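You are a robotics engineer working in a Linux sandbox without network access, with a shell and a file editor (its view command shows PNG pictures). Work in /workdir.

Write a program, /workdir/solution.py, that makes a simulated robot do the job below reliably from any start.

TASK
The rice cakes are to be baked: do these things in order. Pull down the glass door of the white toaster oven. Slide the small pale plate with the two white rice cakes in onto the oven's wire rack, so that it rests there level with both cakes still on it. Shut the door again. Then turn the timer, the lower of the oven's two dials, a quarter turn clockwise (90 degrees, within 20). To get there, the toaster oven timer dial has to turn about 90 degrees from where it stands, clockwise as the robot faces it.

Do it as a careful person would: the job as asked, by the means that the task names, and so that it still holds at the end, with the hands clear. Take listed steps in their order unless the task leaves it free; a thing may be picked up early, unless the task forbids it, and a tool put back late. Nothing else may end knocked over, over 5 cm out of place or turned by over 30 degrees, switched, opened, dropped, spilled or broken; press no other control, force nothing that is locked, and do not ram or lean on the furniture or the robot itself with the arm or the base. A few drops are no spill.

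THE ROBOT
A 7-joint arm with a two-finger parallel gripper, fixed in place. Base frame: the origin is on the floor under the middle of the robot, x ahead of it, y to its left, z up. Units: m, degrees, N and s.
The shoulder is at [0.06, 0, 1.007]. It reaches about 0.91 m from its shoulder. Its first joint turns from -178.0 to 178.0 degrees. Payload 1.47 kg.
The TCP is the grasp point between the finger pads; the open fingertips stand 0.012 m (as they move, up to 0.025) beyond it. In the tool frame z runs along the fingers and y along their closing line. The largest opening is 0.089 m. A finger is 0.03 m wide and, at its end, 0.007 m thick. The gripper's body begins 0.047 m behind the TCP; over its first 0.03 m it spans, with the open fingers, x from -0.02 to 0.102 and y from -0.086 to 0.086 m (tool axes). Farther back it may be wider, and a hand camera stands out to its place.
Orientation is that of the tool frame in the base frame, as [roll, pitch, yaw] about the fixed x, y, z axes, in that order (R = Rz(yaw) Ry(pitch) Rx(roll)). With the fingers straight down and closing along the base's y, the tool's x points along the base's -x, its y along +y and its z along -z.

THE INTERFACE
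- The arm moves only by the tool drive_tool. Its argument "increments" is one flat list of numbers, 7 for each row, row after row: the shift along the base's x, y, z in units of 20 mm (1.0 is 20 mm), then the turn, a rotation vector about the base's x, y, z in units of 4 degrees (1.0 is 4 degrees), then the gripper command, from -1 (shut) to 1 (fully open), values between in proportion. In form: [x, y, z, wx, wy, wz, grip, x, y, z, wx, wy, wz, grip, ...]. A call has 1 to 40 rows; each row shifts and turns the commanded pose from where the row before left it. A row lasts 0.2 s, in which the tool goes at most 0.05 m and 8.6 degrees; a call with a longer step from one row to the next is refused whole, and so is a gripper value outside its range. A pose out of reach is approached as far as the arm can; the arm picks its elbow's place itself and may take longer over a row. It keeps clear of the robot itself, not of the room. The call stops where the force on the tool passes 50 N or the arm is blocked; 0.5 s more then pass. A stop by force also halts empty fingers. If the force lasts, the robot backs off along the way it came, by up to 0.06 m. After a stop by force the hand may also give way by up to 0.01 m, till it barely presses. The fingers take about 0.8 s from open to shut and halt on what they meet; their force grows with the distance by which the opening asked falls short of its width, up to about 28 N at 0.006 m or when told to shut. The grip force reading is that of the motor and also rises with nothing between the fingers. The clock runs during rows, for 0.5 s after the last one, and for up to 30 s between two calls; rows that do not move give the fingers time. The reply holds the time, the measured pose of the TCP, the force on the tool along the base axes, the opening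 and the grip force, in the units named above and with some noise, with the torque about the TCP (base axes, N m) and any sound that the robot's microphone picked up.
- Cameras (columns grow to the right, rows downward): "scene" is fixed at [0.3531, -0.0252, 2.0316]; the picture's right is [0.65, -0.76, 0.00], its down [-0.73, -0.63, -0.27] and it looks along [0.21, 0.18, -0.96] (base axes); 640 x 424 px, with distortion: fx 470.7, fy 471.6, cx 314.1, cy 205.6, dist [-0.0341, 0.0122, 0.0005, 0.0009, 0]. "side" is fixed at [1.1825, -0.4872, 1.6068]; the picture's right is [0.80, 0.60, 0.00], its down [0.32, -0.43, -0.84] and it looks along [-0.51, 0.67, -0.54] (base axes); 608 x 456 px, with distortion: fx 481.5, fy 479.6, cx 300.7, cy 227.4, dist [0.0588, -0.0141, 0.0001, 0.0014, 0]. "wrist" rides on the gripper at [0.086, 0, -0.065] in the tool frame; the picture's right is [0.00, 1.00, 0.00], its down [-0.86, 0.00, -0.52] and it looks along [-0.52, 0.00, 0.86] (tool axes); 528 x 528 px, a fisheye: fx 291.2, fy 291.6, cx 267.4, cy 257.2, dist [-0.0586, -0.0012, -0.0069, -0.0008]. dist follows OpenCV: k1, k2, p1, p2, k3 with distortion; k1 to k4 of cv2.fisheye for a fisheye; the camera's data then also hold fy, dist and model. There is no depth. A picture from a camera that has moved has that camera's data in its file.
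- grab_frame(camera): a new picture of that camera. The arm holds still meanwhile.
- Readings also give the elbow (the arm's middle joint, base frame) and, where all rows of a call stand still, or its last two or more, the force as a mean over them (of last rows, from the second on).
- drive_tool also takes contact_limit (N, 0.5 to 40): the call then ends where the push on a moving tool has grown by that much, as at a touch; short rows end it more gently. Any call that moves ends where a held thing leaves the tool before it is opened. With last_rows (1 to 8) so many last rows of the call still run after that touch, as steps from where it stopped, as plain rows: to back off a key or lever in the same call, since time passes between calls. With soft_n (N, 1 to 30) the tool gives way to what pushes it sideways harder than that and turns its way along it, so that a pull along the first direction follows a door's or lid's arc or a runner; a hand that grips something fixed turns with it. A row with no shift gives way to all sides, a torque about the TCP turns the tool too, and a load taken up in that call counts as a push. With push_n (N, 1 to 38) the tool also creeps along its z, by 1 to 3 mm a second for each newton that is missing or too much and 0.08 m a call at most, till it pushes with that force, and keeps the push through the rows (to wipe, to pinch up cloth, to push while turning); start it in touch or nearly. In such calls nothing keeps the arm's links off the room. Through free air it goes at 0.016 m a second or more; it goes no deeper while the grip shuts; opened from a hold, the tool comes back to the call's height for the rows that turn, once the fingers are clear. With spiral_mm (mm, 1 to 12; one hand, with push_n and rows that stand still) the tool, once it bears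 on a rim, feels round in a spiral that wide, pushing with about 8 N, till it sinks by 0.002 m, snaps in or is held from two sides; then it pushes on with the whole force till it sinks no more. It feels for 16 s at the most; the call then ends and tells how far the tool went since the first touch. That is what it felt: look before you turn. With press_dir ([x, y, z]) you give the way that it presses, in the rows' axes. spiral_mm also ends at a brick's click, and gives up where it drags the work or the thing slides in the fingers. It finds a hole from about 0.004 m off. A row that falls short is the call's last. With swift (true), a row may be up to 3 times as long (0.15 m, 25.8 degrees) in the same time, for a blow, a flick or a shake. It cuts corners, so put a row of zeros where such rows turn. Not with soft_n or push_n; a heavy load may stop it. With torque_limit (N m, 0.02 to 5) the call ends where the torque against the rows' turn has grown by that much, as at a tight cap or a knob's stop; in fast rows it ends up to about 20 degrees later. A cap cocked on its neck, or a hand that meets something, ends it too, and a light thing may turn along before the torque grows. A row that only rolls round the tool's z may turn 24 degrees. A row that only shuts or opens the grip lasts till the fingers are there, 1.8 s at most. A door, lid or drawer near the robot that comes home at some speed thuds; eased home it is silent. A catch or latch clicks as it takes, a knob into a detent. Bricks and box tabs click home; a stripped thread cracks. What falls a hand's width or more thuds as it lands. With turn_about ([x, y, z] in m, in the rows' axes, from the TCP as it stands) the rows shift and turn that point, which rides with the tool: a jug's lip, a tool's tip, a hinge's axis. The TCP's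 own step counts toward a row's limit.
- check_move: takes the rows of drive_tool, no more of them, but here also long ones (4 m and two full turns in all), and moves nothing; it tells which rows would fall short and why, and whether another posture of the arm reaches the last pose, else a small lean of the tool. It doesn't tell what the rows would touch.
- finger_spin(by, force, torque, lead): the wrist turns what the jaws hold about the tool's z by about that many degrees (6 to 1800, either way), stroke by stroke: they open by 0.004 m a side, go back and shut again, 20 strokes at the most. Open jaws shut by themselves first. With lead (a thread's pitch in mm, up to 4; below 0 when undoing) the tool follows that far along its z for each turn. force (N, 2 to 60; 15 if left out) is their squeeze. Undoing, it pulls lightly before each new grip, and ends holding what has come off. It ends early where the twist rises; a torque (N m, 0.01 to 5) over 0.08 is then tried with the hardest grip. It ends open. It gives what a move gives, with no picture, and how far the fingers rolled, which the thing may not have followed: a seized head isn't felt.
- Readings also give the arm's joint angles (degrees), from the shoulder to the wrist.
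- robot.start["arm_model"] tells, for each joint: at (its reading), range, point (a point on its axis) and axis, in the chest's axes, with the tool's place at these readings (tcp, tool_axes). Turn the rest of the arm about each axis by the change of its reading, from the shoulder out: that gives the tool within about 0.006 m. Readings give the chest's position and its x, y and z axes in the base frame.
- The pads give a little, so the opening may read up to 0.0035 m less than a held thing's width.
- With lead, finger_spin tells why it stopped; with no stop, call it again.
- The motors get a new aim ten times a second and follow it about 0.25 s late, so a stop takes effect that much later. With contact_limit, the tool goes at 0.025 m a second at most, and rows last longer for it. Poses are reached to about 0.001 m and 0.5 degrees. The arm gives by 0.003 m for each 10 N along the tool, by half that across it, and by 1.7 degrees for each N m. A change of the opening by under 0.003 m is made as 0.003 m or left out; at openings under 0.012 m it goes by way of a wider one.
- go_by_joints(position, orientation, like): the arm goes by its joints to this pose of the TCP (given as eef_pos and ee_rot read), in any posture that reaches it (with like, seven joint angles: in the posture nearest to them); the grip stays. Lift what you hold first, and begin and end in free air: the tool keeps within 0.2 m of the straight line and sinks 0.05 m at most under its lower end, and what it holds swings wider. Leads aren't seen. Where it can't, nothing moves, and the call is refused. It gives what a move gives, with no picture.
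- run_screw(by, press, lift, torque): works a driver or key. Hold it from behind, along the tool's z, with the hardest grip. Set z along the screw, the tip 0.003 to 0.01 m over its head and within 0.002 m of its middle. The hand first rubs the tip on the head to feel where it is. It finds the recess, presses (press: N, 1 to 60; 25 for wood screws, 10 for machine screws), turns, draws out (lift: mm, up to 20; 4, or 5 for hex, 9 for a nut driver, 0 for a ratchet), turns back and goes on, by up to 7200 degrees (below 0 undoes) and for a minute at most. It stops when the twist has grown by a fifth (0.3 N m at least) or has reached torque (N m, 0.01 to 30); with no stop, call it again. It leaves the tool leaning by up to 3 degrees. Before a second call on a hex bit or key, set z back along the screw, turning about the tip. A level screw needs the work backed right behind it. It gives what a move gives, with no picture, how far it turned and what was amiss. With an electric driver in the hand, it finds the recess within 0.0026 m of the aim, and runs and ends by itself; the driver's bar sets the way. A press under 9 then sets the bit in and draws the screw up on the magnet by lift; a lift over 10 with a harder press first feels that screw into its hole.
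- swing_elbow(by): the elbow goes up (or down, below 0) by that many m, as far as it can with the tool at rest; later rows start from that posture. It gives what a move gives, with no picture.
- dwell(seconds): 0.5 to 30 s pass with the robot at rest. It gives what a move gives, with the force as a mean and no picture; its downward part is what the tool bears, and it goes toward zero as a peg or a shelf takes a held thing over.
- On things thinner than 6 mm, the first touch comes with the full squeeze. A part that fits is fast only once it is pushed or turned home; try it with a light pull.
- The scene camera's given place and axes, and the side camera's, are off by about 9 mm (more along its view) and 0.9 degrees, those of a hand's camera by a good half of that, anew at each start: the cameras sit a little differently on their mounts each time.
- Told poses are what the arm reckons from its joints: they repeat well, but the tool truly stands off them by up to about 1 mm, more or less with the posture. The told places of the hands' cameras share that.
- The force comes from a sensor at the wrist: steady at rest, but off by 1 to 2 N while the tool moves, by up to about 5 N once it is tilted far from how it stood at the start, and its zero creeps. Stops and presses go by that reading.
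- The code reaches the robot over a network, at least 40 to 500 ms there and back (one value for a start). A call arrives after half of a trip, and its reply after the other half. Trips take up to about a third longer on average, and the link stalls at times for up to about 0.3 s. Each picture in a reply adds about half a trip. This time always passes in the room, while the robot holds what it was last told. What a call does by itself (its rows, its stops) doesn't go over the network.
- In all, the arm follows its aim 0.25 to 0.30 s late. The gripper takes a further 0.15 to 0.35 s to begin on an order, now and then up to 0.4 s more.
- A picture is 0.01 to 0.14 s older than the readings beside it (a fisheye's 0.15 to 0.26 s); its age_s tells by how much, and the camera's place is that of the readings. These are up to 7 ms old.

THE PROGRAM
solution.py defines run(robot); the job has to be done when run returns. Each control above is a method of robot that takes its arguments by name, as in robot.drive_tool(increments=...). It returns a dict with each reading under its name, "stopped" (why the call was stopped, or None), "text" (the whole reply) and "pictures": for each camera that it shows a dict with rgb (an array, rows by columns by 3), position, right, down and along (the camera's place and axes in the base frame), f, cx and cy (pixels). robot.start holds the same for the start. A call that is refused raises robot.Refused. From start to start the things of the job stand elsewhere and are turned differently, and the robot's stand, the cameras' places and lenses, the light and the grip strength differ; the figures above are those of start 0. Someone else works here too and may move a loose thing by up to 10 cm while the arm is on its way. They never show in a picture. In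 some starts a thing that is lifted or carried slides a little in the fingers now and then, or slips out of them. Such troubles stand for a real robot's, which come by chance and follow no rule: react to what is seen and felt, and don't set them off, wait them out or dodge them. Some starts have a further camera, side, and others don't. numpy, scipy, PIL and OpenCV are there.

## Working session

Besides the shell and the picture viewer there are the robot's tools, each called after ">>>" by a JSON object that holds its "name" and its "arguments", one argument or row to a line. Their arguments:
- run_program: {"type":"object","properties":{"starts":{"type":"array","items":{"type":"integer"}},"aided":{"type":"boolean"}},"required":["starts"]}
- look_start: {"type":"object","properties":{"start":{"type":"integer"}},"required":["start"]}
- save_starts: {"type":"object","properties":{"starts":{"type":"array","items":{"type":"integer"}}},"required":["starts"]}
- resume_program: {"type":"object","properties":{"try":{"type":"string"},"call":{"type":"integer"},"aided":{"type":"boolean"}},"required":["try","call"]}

Start 0 reads:
time: 0.0
eef_pos: [0.304, 0.2474, 1.244]
ee_rot: [180.0, 0.0, 180.0]
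wrist_force: [0.0, 0.0, 0.0]
ft_torque: [0.0, 0.0, 0.0]
opening: 0.0889
gripper_force: 0.1
joint angles: [45.2, -15.1, 0.1, 85.7, 0.0, 109.5, -134.7]
elbow: [0.042, -0.018, 1.3038]
chest position: [0.0001, 0.0001, 1.0071]
chest axes: [[1.0, 0.0004, 0.0], [-0.0004, 1.0, 0.0], [0.0, 0.0, 1.0]]
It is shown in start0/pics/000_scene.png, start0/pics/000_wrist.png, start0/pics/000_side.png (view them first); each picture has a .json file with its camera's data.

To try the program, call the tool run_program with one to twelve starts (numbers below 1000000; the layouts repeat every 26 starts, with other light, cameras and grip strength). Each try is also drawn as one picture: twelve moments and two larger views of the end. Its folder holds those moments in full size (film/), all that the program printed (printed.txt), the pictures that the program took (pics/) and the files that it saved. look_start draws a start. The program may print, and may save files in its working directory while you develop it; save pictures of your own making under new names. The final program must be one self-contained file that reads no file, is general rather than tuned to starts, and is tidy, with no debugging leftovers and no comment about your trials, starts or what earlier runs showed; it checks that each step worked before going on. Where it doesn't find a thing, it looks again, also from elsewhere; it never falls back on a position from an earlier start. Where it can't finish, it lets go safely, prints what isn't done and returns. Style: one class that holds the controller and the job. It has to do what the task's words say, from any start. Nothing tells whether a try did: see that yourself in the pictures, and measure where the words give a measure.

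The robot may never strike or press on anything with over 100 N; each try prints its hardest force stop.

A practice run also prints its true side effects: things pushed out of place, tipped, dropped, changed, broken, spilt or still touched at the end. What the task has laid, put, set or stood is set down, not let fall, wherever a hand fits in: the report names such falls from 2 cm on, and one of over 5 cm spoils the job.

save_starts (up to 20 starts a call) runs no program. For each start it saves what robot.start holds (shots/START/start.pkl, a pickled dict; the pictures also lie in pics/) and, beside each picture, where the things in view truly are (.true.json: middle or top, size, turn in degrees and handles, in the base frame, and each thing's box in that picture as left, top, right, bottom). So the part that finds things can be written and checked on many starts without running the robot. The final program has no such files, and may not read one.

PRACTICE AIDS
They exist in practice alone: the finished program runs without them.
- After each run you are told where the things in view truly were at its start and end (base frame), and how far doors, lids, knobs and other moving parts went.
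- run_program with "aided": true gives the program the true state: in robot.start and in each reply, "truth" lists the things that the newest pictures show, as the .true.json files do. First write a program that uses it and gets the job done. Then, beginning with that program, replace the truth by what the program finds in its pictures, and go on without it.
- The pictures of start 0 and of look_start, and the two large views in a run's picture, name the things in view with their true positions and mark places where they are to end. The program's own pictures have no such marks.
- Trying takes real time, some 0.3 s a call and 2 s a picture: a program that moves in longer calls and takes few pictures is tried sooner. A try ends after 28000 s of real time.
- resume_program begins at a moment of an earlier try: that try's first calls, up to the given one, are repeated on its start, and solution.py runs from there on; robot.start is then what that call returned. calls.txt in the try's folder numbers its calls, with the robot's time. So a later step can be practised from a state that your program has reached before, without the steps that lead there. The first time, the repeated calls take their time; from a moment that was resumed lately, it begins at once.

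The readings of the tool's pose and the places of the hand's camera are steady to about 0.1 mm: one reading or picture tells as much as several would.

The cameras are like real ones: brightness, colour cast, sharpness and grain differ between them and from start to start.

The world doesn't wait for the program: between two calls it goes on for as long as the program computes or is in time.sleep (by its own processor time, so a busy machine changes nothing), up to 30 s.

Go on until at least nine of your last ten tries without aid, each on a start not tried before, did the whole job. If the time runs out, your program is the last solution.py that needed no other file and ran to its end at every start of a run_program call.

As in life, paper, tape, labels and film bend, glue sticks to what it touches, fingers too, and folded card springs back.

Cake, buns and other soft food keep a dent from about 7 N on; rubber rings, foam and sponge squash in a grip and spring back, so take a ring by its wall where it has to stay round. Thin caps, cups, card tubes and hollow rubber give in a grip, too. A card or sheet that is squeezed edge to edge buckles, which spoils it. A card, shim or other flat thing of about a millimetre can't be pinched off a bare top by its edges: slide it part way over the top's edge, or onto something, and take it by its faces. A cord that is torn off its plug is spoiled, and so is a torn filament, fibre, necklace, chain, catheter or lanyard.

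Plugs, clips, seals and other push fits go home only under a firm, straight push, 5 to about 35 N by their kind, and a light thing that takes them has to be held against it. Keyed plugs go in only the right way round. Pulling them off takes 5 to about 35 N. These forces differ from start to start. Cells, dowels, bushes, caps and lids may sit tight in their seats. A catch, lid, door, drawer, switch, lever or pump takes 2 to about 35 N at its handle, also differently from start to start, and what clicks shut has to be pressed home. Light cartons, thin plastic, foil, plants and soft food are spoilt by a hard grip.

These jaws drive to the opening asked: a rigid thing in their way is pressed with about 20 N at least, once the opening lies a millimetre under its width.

```bash
cd /workdir; ls -laR . | head -50; cat start0/pics/*.json; nproc; python3 -c "import cv2, scipy, numpy; print(cv2.__version__, scipy.__version__, numpy.__version__)"; python3 --version; pip list 2>/dev/null
```

```text
.:
total 16
drwxr-xr-x  4 agent agent 4096 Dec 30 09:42 .
drwxr-xr-x 22 root  root  4096 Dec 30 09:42 ..
drwxr-xr-x  2 agent agent 4096 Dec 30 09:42 pics
drwxr-xr-x  3 agent agent 4096 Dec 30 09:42 start0

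./pics:
total 8
drwxr-xr-x 2 agent agent 4096 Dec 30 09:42 .
drwxr-xr-x 4 agent agent 4096 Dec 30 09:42 ..

./start0:
total 12
drwxr-xr-x 3 agent agent 4096 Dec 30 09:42 .
drwxr-xr-x 4 agent agent 4096 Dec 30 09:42 ..
drwxr-xr-x 2 agent agent 4096 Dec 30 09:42 pics

./start0/pics:
total 1156
drwxr-xr-x 2 agent agent   4096 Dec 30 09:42 .
drwxr-xr-x 3 agent agent   4096 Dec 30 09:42 ..
-rw-r--r-- 1 agent agent    277 Jan  1  1970 000_scene.json
-rw-r--r-- 1 agent agent 372573 Jan  1  1970 000_scene.png
-rw-r--r-- 1 agent agent    274 Jan  1  1970 000_side.json
-rw-r--r-- 1 agent agent 384736 Jan  1  1970 000_side.png
-rw-r--r-- 1 agent agent    275 Jan  1  1970 000_wrist.json
-rw-r--r-- 1 agent agent 404716 Jan  1  1970 000_wrist.png
{"position": [0.3531, -0.0252, 2.0316], "right": [0.6529, -0.7574, 0.0], "down": [-0.7289, -0.6283, -0.2718], "along": [0.2059, 0.1775, -0.9624], "f": 470.7, "cx": 314.1, "cy": 205.6, "fy": 471.6, "dist": [-0.0341, 0.0122, 0.0005, 0.0009, 0], "model": "radial", "age_s": 0.037}{"position": [1.1825, -0.4872, 1.6068], "right": [0.7977, 0.603, 0.0], "down": [0.3236, -0.428, -0.8439], "along": [-0.5089, 0.6732, -0.5366], "f": 481.5, "cx": 300.7, "cy": 227.4, "fy": 479.6, "dist": [0.0588, -0.0141, 0.0001, 0.0014, 0], "model": "radial", "age_s": 0.089}{"position": [0.2171, 0.2469, 1.3081], "right": [-0.0001, 1.0, 0.0005], "down": [0.8548, -0.0002, 0.5189], "along": [0.5189, 0.0005, -0.8548], "f": 291.2, "cx": 267.4, "cy": 257.2, "fy": 291.6, "dist": [-0.0586, -0.0012, -0.0069, -0.0008], "model": "fisheye", "age_s": 0.234}2
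4.12.0 1.16.1 2.3.5
Python 3.13.15
```

View /workdir/start0/pics/000_scene.png

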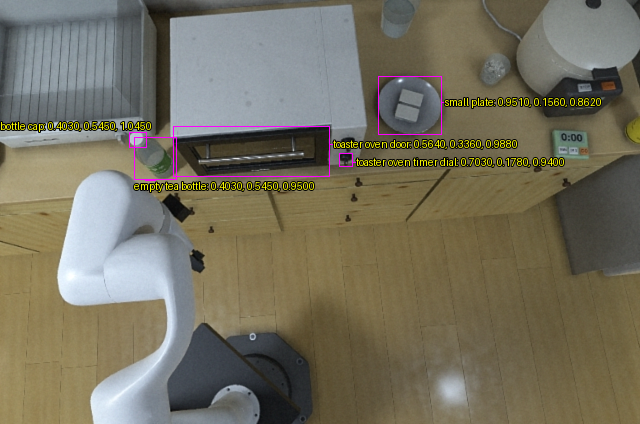

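View /workdir/start0/pics/000_wrist.png

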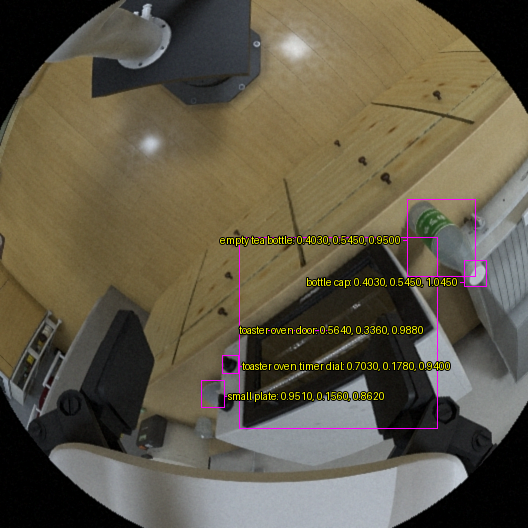

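View /workdir/start0/pics/000_side.png

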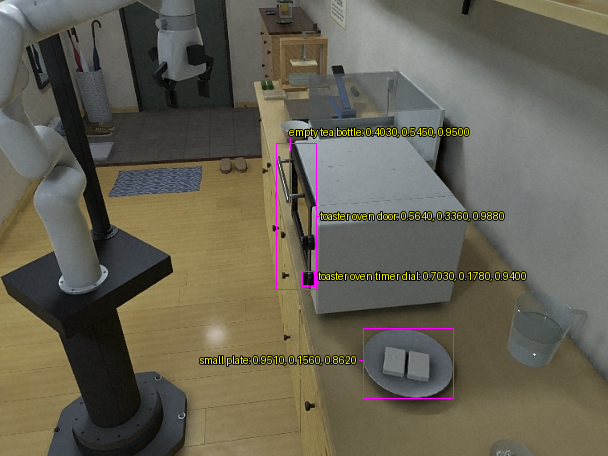

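>>> {"name": "save_starts", "arguments": {
  "starts": [0,1,2,3,4,5,6,7,8,9,10,11,12,13,14,15,16,17,18,19]
}}

```text
shots/0: start.pkl, pics/000_scene.true.json, pics/000_wrist.true.json, pics/000_side.true.json
shots/1: start.pkl, pics/000_scene.true.json, pics/000_wrist.true.json, pics/000_side.true.json
shots/2: start.pkl, pics/000_scene.true.json, pics/000_wrist.true.json, pics/000_side.true.json
shots/3: start.pkl, pics/000_scene.true.json, pics/000_wrist.true.json, pics/000_side.true.json
shots/4: start.pkl, pics/000_scene.true.json, pics/000_wrist.true.json, pics/000_side.true.json
shots/5: start.pkl, pics/000_scene.true.json, pics/000_wrist.true.json, pics/000_side.true.json
shots/6: start.pkl, pics/000_scene.true.json, pics/000_wrist.true.json, pics/000_side.true.json
shots/7: start.pkl, pics/000_scene.true.json, pics/000_wrist.true.json, pics/000_side.true.json
shots/8: start.pkl, pics/000_scene.true.json, pics/000_wrist.true.json, pics/000_side.true.json
shots/9: start.pkl, pics/000_scene.true.json, pics/000_wrist.true.json, pics/000_side.true.json
shots/10: start.pkl, pics/000_scene.true.json, pics/000_wrist.true.json, pics/000_side.true.json
shots/11: start.pkl, pics/000_scene.true.json, pics/000_wrist.true.json, pics/000_side.true.json
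shots/12: start.pkl, pics/000_scene.true.json, pics/000_wrist.true.json, pics/000_side.true.json
shots/13: start.pkl, pics/000_scene.true.json, pics/000_wrist.true.json, pics/000_side.true.json
shots/14: start.pkl, pics/000_scene.true.json, pics/000_wrist.true.json, pics/000_side.true.json
shots/15: start.pkl, pics/000_scene.true.json, pics/000_wrist.true.json, pics/000_side.true.json
shots/16: start.pkl, pics/000_scene.true.json, pics/000_wrist.true.json, pics/000_side.true.json
shots/17: start.pkl, pics/000_scene.true.json, pics/000_wrist.true.json, pics/000_side.true.json
shots/18: start.pkl, pics/000_scene.true.json, pics/000_wrist.true.json, pics/000_side.true.json
shots/19: start.pkl, pics/000_scene.true.json, pics/000_wrist.true.json, pics/000_side.true.json
```

```bash
cd /workdir; ls shots/0 shots/0/pics; cat shots/0/pics/*.true.json; python3 -c "
import pickle
s=pickle.load(open('shots/0/start.pkl','rb'))
for k,v in s.items():
    if k=='pictures':
        for c,p in v.items(): print(c,{a:(b if a!='rgb' else b.shape) for a,b in p.items()})
    else: print(k,':',v)
"
```

```text
shots/0:
pics
start.pkl

shots/0/pics:
000_scene.json
000_scene.png
000_scene.true.json
000_side.json
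000_side.png
000_side.true.json
000_wrist.json
000_wrist.png
000_wrist.true.json
{"time_s": 0.0, "things": [{"name": "toaster oven door", "centre": [0.564, 0.336, 0.988], "handles": [[0.531, 0.308, 1.078]], "moves": "turns", "axis": [0.71, -0.71, 0.0], "pivot": [0.592, 0.309, 0.872], "now": -0.0, "shut_open": [0.0, 88.0], "box": [173, 126, 329, 176]}, {"name": "small plate", "centre": [0.951, 0.156, 0.862], "size": [0.165, 0.167, 0.024], "yaw": -157.0, "tilt": 0, "foot_top_z": [0.85, 0.874], "box": [378, 76, 441, 134]}, {"name": "toaster oven timer dial", "centre": [0.703, 0.178, 0.94], "handles": [[0.704, 0.179, 0.94]], "moves": "turns", "axis": [0.71, 0.71, 0.0], "pivot": [0.71, 0.185, 0.94], "now": 0.0, "shut_open": [0.0, 270.0], "box": [339, 153, 352, 166]}, {"name": "bottle cap", "centre": [0.403, 0.545, 1.045], "size": [0.032, 0.032, 0.016], "yaw": -45.0, "tilt": 0, "foot_top_z": [1.037, 1.053], "box": [129, 132, 146, 147]}, {"name": "empty tea bottle", "centre": [0.403, 0.545, 0.95], "size": [0.064, 0.062, 0.2], "yaw": -45.0, "tilt": 0, "foot_top_z": [0.85, 1.05], "box": [134, 137, 176, 179]}]}{"time_s": 0.0, "things": [{"name": "toaster oven door", "centre": [0.564, 0.336, 0.988], "handles": [[0.531, 0.308, 1.078]], "moves": "turns", "axis": [0.71, -0.71, 0.0], "pivot": [0.592, 0.309, 0.872], "now": -0.0, "shut_open": [0.0, 88.0], "box": [276, 143, 316, 289]}, {"name": "small plate", "centre": [0.951, 0.156, 0.862], "size": [0.165, 0.167, 0.024], "yaw": -157.0, "tilt": 0, "foot_top_z": [0.85, 0.874], "box": [363, 328, 453, 398]}, {"name": "toaster oven timer dial", "centre": [0.703, 0.178, 0.94], "handles": [[0.704, 0.179, 0.94]], "moves": "turns", "axis": [0.71, 0.71, 0.0], "pivot": [0.71, 0.185, 0.94], "now": 0.0, "shut_open": [0.0, 270.0], "box": [302, 271, 314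, 286]}, {"name": "bottle cap", "centre": [0.403, 0.545, 1.045], "size": [0.032, 0.032, 0.016], "yaw": -45.0, "tilt": 0, "foot_top_z": [1.037, 1.053]}, {"name": "empty tea bottle", "centre": [0.403, 0.545, 0.95], "size": [0.064, 0.062, 0.2], "yaw": -45.0, "tilt": 0, "foot_top_z": [0.85, 1.05], "box": [289, 163, 291, 205]}]}{"time_s": 0.0, "things": [{"name": "toaster oven door", "centre": [0.564, 0.336, 0.988], "handles": [[0.531, 0.308, 1.078]], "moves": "turns", "axis": [0.71, -0.71, 0.0], "pivot": [0.592, 0.309, 0.872], "now": -0.0, "shut_open": [0.0, 88.0], "box": [239, 237, 437, 428]}, {"name": "small plate", "centre": [0.951, 0.156, 0.862], "size": [0.165, 0.167, 0.024], "yaw": -157.0, "tilt": 0, "foot_top_z": [0.85, 0.874], "box": [201, 380, 224, 407]}, {"name": "toaster oven timer dial", "centre": [0.703, 0.178, 0.94], "handles": [[0.704, 0.179, 0.94]], "moves": "turns", "axis": [0.71, 0.71, 0.0], "pivot": [0.71, 0.185, 0.94], "now": 0.0, "shut_open": [0.0, 270.0], "box": [222, 355, 238, 373]}, {"name": "bottle cap", "centre": [0.403, 0.545, 1.045], "size": [0.032, 0.032, 0.016], "yaw": -45.0, "tilt": 0, "foot_top_z": [1.037, 1.053], "box": [464, 260, 486, 286]}, {"name": "empty tea bottle", "centre": [0.403, 0.545, 0.95], "size": [0.064, 0.062, 0.2], "yaw": -45.0, "tilt": 0, "foot_top_z": [0.85, 1.05], "box": [407, 199, 475, 276]}]}stopped : None
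text : time: 0.0
eef_pos: [0.304, 0.2474, 1.244]
ee_rot: [180.0, 0.0, 180.0]
wrist_force: [0.0, 0.0, 0.0]
ft_torque: [0.0, 0.0, 0.0]
opening: 0.0889
gripper_force: 0.1
joint angles: [45.2, -15.1, 0.1, 85.7, 0.0, 109.5, -134.7]
elbow: [0.042, -0.018, 1.3038]
chest position: [0.0001, 0.0001, 1.0071]
chest axes: [[1.0, 0.0004, 0.0], [-0.0004, 1.0, 0.0], [0.0, 0.0, 1.0]]
time : 0.0
eef_pos : [0.304, 0.2474, 1.244]
ee_rot : [180.0, 0.0, 180.0]
wrist_force : [0.0, 0.0, 0.0]
ft_torque : [0.0, 0.0, 0.0]
opening : 0.0889
gripper_force : 0.1
joint angles : [45.2, -15.1, 0.1, 85.7, 0.0, 109.5, -134.7]
elbow : [0.042, -0.018, 1.3038]
chest position : [0.0001, 0.0001, 1.0071]
chest axes : [[1.0, 0.0004, 0.0], [-0.0004, 1.0, 0.0], [0.0, 0.0, 1.0]]
scene {'position': array([ 0.3531, -0.0252,  2.0316]), 'right': array([ 0.6529, -0.7574,  0.    ]), 'down': array([-0.7289, -0.6283, -0.2718]), 'along': array([ 0.2059,  0.1775, -0.9624]), 'f': 470.7, 'cx': 314.1, 'cy': 205.6, 'fy': 471.6, 'dist': array([-0.0341,  0.0122,  0.0005,  0.0009,  0.    ]), 'model': 'radial', 'age_s': 0.037, 'rgb': (424, 640, 3)}
wrist {'position': array([0.2171, 0.2469, 1.3081]), 'right': array([-1.e-04,  1.e+00,  5.e-04]), 'down': array([ 8.548e-01, -2.000e-04,  5.189e-01]), 'along': array([ 5.189e-01,  5.000e-04, -8.548e-01]), 'f': 291.2, 'cx': 267.4, 'cy': 257.2, 'fy': 291.6, 'dist': array([-0.0586, -0.0012, -0.0069, -0.0008]), 'model': 'fisheye', 'age_s': 0.234, 'rgb': (528, 528, 3)}
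side {'position': array([ 1.1825, -0.4872,  1.6068]), 'right': array([0.7977, 0.603 , 0.    ]), 'down': array([ 0.3236, -0.428 , -0.8439]), 'along': array([-0.5089,  0.6732, -0.5366]), 'f': 481.5, 'cx': 300.7, 'cy': 227.4, 'fy': 479.6, 'dist': array([ 0.0588, -0.0141,  0.0001,  0.0014,  0.    ]), 'model': 'radial', 'age_s': 0.089, 'rgb': (456, 608, 3)}
arm_model : {'at': [45.25, -15.15, 0.1, 85.68, 0.02, 109.47, -134.66], 'range': [[-175.0, 175.0], [-116.0, 118.0], [-175.0, 175.0], [-3.0, 181.0], [-175.0, 175.0], [-95.0, 178.0], [-175.0, 175.0]], 'point': [[0.06, 0.0, 0.0], [0.06, 0.0, 0.0], [0.0061, -0.0544, 0.2828], [0.0417, -0.0183, 0.2965], [0.2505, 0.1931, 0.4837], [0.2505, 0.1931, 0.4837], [0.3039, 0.2471, 0.3867]], 'axis': [[0.0, 0.0, 1.0], [-0.7102, 0.704, 0.0], [-0.1839, -0.1856, 0.9653], [-0.7113, 0.7028, -0.0004], [0.6626, 0.6708, 0.3332], [-0.7114, 0.7028, -0.0001], [0.0, -0.0002, -1.0]], 'slides': [False, False, False, False, False, False, False], 'tcp': [0.3039, 0.2471, 0.2369], 'tool_axes': [[-1.0, -0.0002, 0.0], [-0.0002, 1.0, -0.0002], [0.0, -0.0002, -1.0]]}
```

```bash
cd /workdir; cat > summ.py <<'E'
import pickle,json,glob,os,numpy as np
for i in sorted(int(x) for x in os.listdir('shots')):
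    s=pickle.load(open(f'shots/{i}/start.pkl','rb'))
    T={}
    for f in glob.glob(f'shots/{i}/pics/*.true.json'):
        for t in json.load(open(f))['things']: T[t['name']]=t
    d=T['toaster oven door'];p=T['small plate'];k=T.get('toaster oven timer dial')
    ax=np.array(d['axis']);ax/=np.linalg.norm(ax);n=np.array([-ax[1],ax[0],0])
    o=np.array(d['pivot'])
    loc=lambda q:np.round([(np.array(q)-o)@ax,(np.array(q)-o)@n,q[2]-p['foot_top_z'][0]],3).tolist()
    print(i,list(s['pictures']),'eef',s['eef_pos'],s['ee_rot'],'chest',s['chest position'])
    print('   pivot',d['pivot'],'yaw',round(np.degrees(np.arctan2(n[1],n[0])),1),'piv',loc(d['pivot']),'cen',loc(d['centre']),'handle',loc(d['handles'][0]),'dial',loc(k['centre']) if k else None,d['shut_open'],k['now'] if k else None)
    print('   plate',p['centre'],loc(p['centre']),p['size'],p['yaw'],'robot',loc([0.06,0,1.0]), 'others',[(n_,loc(t['centre'])) for n_,t in T.items() if n_ not in('toaster oven door','small plate','toaster oven timer dial','bottle cap')])
E
python3 summ.py
python3 -c "
from PIL import Image
import numpy as np
for k in range(0,20,6):
    ims=[Image.open(f'shots/{i}/pics/000_scene.png') for i in range(k,min(k+6,20))]
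    W=Image.new('RGB',(1280,424*3))
    for j,im in enumerate(ims): W.paste(im,((j%2)*640,(j//2)*424))
    W.save(f'pics/m{k}.png')
"
```

```text
0 ['scene', 'wrist', 'side'] eef [0.304, 0.2474, 1.244] [180.0, 0.0, 180.0] chest [0.0001, 0.0001, 1.0071]
   pivot [0.592, 0.309, 0.872] yaw 45.0 piv [0.0, 0.0, 0.022] cen [-0.039, -0.001, 0.138] handle [-0.042, -0.044, 0.228] dial [0.171, -0.014, 0.09] [0.0, 88.0] 0.0
   plate [0.951, 0.156, 0.862] [0.362, 0.146, 0.012] [0.165, 0.167, 0.024] -157.0 robot [-0.158, -0.595, 0.15] others [('empty tea bottle', [-0.301, 0.033, 0.1])]
1 ['scene', 'wrist', 'side'] eef [0.3039, -0.101, 1.2927] [179.9, 0.0, 179.9] chest [-0.0002, 0.0, 1.0068]
   pivot [0.592, 0.309, 0.872] yaw 45.0 piv [0.0, 0.0, 0.022] cen [-0.039, -0.001, 0.138] handle [-0.042, -0.044, 0.228] dial [0.171, -0.014, 0.09] [0.0, 88.0] 0.0
   plate [0.969, 0.119, 0.862] [0.401, 0.132, 0.012] [0.165, 0.167, 0.024] -78.0 robot [-0.158, -0.595, 0.15] others []
2 ['scene', 'wrist', 'side'] eef [0.3171, -0.0457, 1.2988] [180.0, 0.0, 180.0] chest [0.0, 0.0001, 1.007]
   pivot [0.592, 0.309, 0.872] yaw 45.0 piv [0.0, 0.0, 0.022] cen [-0.039, -0.001, 0.138] handle [-0.042, -0.044, 0.228] dial [0.171, -0.014, 0.09] [0.0, 88.0] 0.0
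   plate [0.899, 0.144, 0.862] [0.334, 0.1, 0.012] [0.165, 0.167, 0.024] -152.0 robot [-0.158, -0.595, 0.15] others []
3 ['scene', 'wrist', 'side'] eef [0.2072, 0.2444, 1.3119] [179.9, 0.0, -179.9] chest [0.0, -0.0001, 1.0071]
   pivot [0.592, 0.309, 0.872] yaw 45.0 piv [0.0, 0.0, 0.022] cen [-0.039, -0.001, 0.138] handle [-0.042, -0.044, 0.228] dial [0.171, -0.014, 0.09] [0.0, 88.0] 0.0
   plate [0.858, 0.16, 0.862] [0.293, 0.083, 0.012] [0.165, 0.167, 0.024] -157.0 robot [-0.158, -0.595, 0.15] others []
4 ['scene', 'wrist', 'side'] eef [0.2852, -0.1461, 1.3162] [-180.0, 0.0, 179.9] chest [-0.0, -0.0002, 1.0069]
   pivot [0.35, -0.687, 0.872] yaw -90.0 piv [0.0, 0.0, 0.022] cen [-0.038, 0.0, 0.138] handle [-0.042, -0.044, 0.228] dial [0.172, -0.014, 0.09] [0.0, 88.0] 0.0
   plate [0.051, -0.827, 0.862] [0.299, 0.14, 0.012] [0.165, 0.167, 0.024] -71.0 robot [0.29, -0.687, 0.15] others []
5 ['scene', 'wrist', 'side'] eef [0.4191, -0.0696, 1.2439] [-179.9, 0.0, -179.9] chest [-0.0001, -0.0001, 1.007]
   pivot [0.592, 0.309, 0.872] yaw 45.0 piv [0.0, 0.0, 0.022] cen [-0.039, -0.001, 0.138] handle [-0.042, -0.044, 0.228] dial [0.171, -0.014, 0.09] [0.0, 88.0] 0.0
   plate [0.917, 0.071, 0.862] [0.398, 0.062, 0.012] [0.165, 0.167, 0.024] -21.0 robot [-0.158, -0.595, 0.15] others [('toaster oven temperature dial', [0.171, -0.014, 0.185])]
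6 ['scene', 'wrist', 'side'] eef [0.0848, 0.3093, 1.2667] [-180.0, -0.1, 180.0] chest [0.0001, 0.0001, 1.0071]
   pivot [0.38, 0.45, 0.872] yaw 45.0 piv [0.0, 0.0, 0.022] cen [-0.04, -0.0, 0.138] handle [-0.042, -0.044, 0.228] dial [0.171, -0.014, 0.09] [0.0, 88.0] 0.0
   plate [0.653, 0.312, 0.862] [0.291, 0.095, 0.012] [0.165, 0.167, 0.024] -159.0 robot [0.092, -0.544, 0.15] others []
7 ['scene', 'wrist', 'side'] eef [0.1946, 0.339, 1.244] [-180.0, 0.0, 179.9] chest [-0.0001, -0.0, 1.0069]
   pivot [0.592, 0.309, 0.872] yaw 45.0 piv [0.0, 0.0, 0.022] cen [-0.039, -0.001, 0.138] handle [-0.042, -0.044, 0.228] dial [0.171, -0.014, 0.09] [0.0, 88.0] 0.0
   plate [0.918, 0.074, 0.862] [0.397, 0.064, 0.012] [0.165, 0.167, 0.024] 35.0 robot [-0.158, -0.595, 0.15] others [('empty tea bottle', [-0.3, 0.033, 0.1])]
8 ['scene', 'wrist', 'side'] eef [0.1392, -0.2884, 1.2997] [179.9, 0.2, -179.9] chest [-0.0001, 0.0, 1.007]
   pivot [0.521, -0.521, 0.872] yaw -45.0 piv [0.0, 0.0, 0.022] cen [-0.038, 0.0, 0.138] handle [-0.042, -0.044, 0.228] dial [0.171, -0.014, 0.09] [0.0, 88.0] 0.0
   plate [0.264, -0.895, 0.862] [0.446, 0.083, 0.012] [0.165, 0.167, 0.024] -57.0 robot [-0.042, -0.694, 0.15] others []
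9 ['scene', 'wrist', 'side'] eef [0.2925, -0.2607, 1.2439] [-180.0, 0.0, 180.0] chest [-0.0, 0.0001, 1.0069]
   pivot [0.35, -0.687, 0.872] yaw -90.0 piv [0.0, 0.0, 0.022] cen [-0.038, 0.0, 0.138] handle [-0.042, -0.044, 0.228] dial [0.172, -0.014, 0.09] [0.0, 88.0] 0.0
   plate [0.052, -0.812, 0.862] [0.298, 0.125, 0.012] [0.165, 0.167, 0.024] 157.0 robot [0.29, -0.687, 0.15] others []
10 ['scene', 'wrist', 'side'] eef [0.3745, -0.1093, 1.2735] [-180.0, 0.0, -180.0] chest [0.0001, -0.0, 1.0071]
   pivot [0.592, 0.309, 0.872] yaw 45.0 piv [0.0, 0.0, 0.022] cen [-0.039, -0.001, 0.138] handle [-0.042, -0.044, 0.228] dial [0.171, -0.014, 0.09] [0.0, 88.0] 0.0
   plate [0.91, 0.059, 0.862] [0.402, 0.048, 0.012] [0.165, 0.167, 0.024] 141.0 robot [-0.158, -0.595, 0.15] others []
11 ['scene', 'wrist', 'side'] eef [0.311, -0.0779, 1.2788] [-179.9, 0.0, -180.0] chest [-0.0001, 0.0, 1.007]
   pivot [0.592, 0.309, 0.872] yaw 45.0 piv [0.0, 0.0, 0.022] cen [-0.039, -0.001, 0.138] handle [-0.042, -0.044, 0.228] dial [0.171, -0.014, 0.09] [0.0, 88.0] 0.0
   plate [0.941, 0.058, 0.862] [0.424, 0.069, 0.012] [0.165, 0.167, 0.024] 23.0 robot [-0.158, -0.595, 0.15] others []
12 ['scene', 'wrist', 'side'] eef [0.0707, -0.3852, 1.2442] [180.0, 0.0, -180.0] chest [0.0002, 0.0001, 1.0071]
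   pivot [0.521, -0.521, 0.872] yaw -45.0 piv [0.0, 0.0, 0.022] cen [-0.038, 0.0, 0.138] handle [-0.042, -0.044, 0.228] dial [0.171, -0.014, 0.09] [0.0, 88.0] 0.0
   plate [0.322, -0.825, 0.862] [0.356, 0.074, 0.012] [0.165, 0.167, 0.024] 128.0 robot [-0.042, -0.694, 0.15] others []
13 ['scene', 'wrist', 'side'] eef [0.1134, 0.2997, 1.2685] [180.0, 0.0, -180.0] chest [0.0002, 0.0001, 1.0069]
   pivot [0.38, 0.45, 0.872] yaw 45.0 piv [0.0, 0.0, 0.022] cen [-0.04, -0.0, 0.138] handle [-0.042, -0.044, 0.228] dial [0.171, -0.014, 0.09] [0.0, 88.0] 0.0
   plate [0.751, 0.263, 0.862] [0.395, 0.13, 0.012] [0.165, 0.167, 0.024] 112.0 robot [0.092, -0.544, 0.15] others [('toaster oven temperature dial', [0.171, -0.014, 0.185])]
14 ['scene', 'wrist', 'side'] eef [0.3189, 0.0305, 1.3029] [179.9, -0.1, -179.9] chest [0.0, 0.0001, 1.0071]
   pivot [0.38, 0.451, 0.872] yaw 45.0 piv [0.0, 0.0, 0.022] cen [-0.039, -0.001, 0.138] handle [-0.042, -0.045, 0.228] dial [0.172, -0.015, 0.09] [0.0, 88.0] 0.0
   plate [0.755, 0.268, 0.862] [0.395, 0.136, 0.012] [0.165, 0.167, 0.024] 106.0 robot [0.093, -0.545, 0.15] others [('toaster oven temperature dial', [0.172, -0.015, 0.185])]
15 ['scene', 'wrist', 'side'] eef [0.3164, 0.0515, 1.2781] [-180.0, 0.0, -179.9] chest [-0.0001, -0.0001, 1.007]
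   pivot [0.592, 0.309, 0.872] yaw 45.0 piv [0.0, 0.0, 0.022] cen [-0.039, -0.001, 0.138] handle [-0.042, -0.044, 0.228] dial [0.171, -0.014, 0.09] [0.0, 88.0] 0.0
   plate [0.922, 0.17, 0.862] [0.332, 0.135, 0.012] [0.165, 0.167, 0.024] 22.0 robot [-0.158, -0.595, 0.15] others []
16 ['scene', 'wrist', 'side'] eef [0.2242, -0.2289, 1.2801] [-180.0, 0.0, 179.9] chest [-0.0002, 0.0002, 1.0069]
   pivot [0.521, -0.521, 0.872] yaw -45.0 piv [0.0, 0.0, 0.022] cen [-0.038, 0.0, 0.138] handle [-0.042, -0.044, 0.228] dial [0.171, -0.014, 0.09] [0.0, 88.0] 0.0
   plate [0.401, -0.832, 0.862] [0.305, 0.135, 0.012] [0.165, 0.167, 0.024] 125.0 robot [-0.042, -0.694, 0.15] others []
17 ['scene', 'wrist', 'side'] eef [0.3125, 0.0719, 1.32] [-180.0, 0.0, -180.0] chest [0.0001, 0.0, 1.0071]
   pivot [0.38, 0.451, 0.872] yaw 45.0 piv [0.0, 0.0, 0.022] cen [-0.039, -0.001, 0.138] handle [-0.042, -0.045, 0.228] dial [0.172, -0.015, 0.09] [0.0, 88.0] 0.0
   plate [0.684, 0.256, 0.862] [0.353, 0.077, 0.012] [0.165, 0.167, 0.024] -80.0 robot [0.093, -0.545, 0.15] others [('toaster oven temperature dial', [0.172, -0.015, 0.185])]
18 ['scene', 'wrist', 'side'] eef [-0.0132, -0.3202, 1.244] [-180.0, 0.0, -180.0] chest [0.0004, -0.0, 1.0069]
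   pivot [0.521, -0.521, 0.872] yaw -45.0 piv [0.0, 0.0, 0.022] cen [-0.038, 0.0, 0.138] handle [-0.042, -0.044, 0.228] dial [0.171, -0.014, 0.09] [0.0, 88.0] 0.0
   plate [0.267, -0.89, 0.862] [0.441, 0.081, 0.012] [0.165, 0.167, 0.024] 14.0 robot [-0.042, -0.694, 0.15] others []
19 ['scene', 'wrist', 'side'] eef [0.3171, 0.2297, 1.244] [-180.0, 0.0, 180.0] chest [0.0002, -0.0, 1.007]
   pivot [0.592, 0.309, 0.872] yaw 45.0 piv [0.0, 0.0, 0.022] cen [-0.039, -0.001, 0.138] handle [-0.042, -0.044, 0.228] dial [0.171, -0.014, 0.09] [0.0, 88.0] 0.0
   plate [0.859, 0.143, 0.862] [0.306, 0.071, 0.012] [0.165, 0.167, 0.024] 85.0 robot [-0.158, -0.595, 0.15] others [('toaster oven temperature dial', [0.171, -0.014, 0.185])]
```

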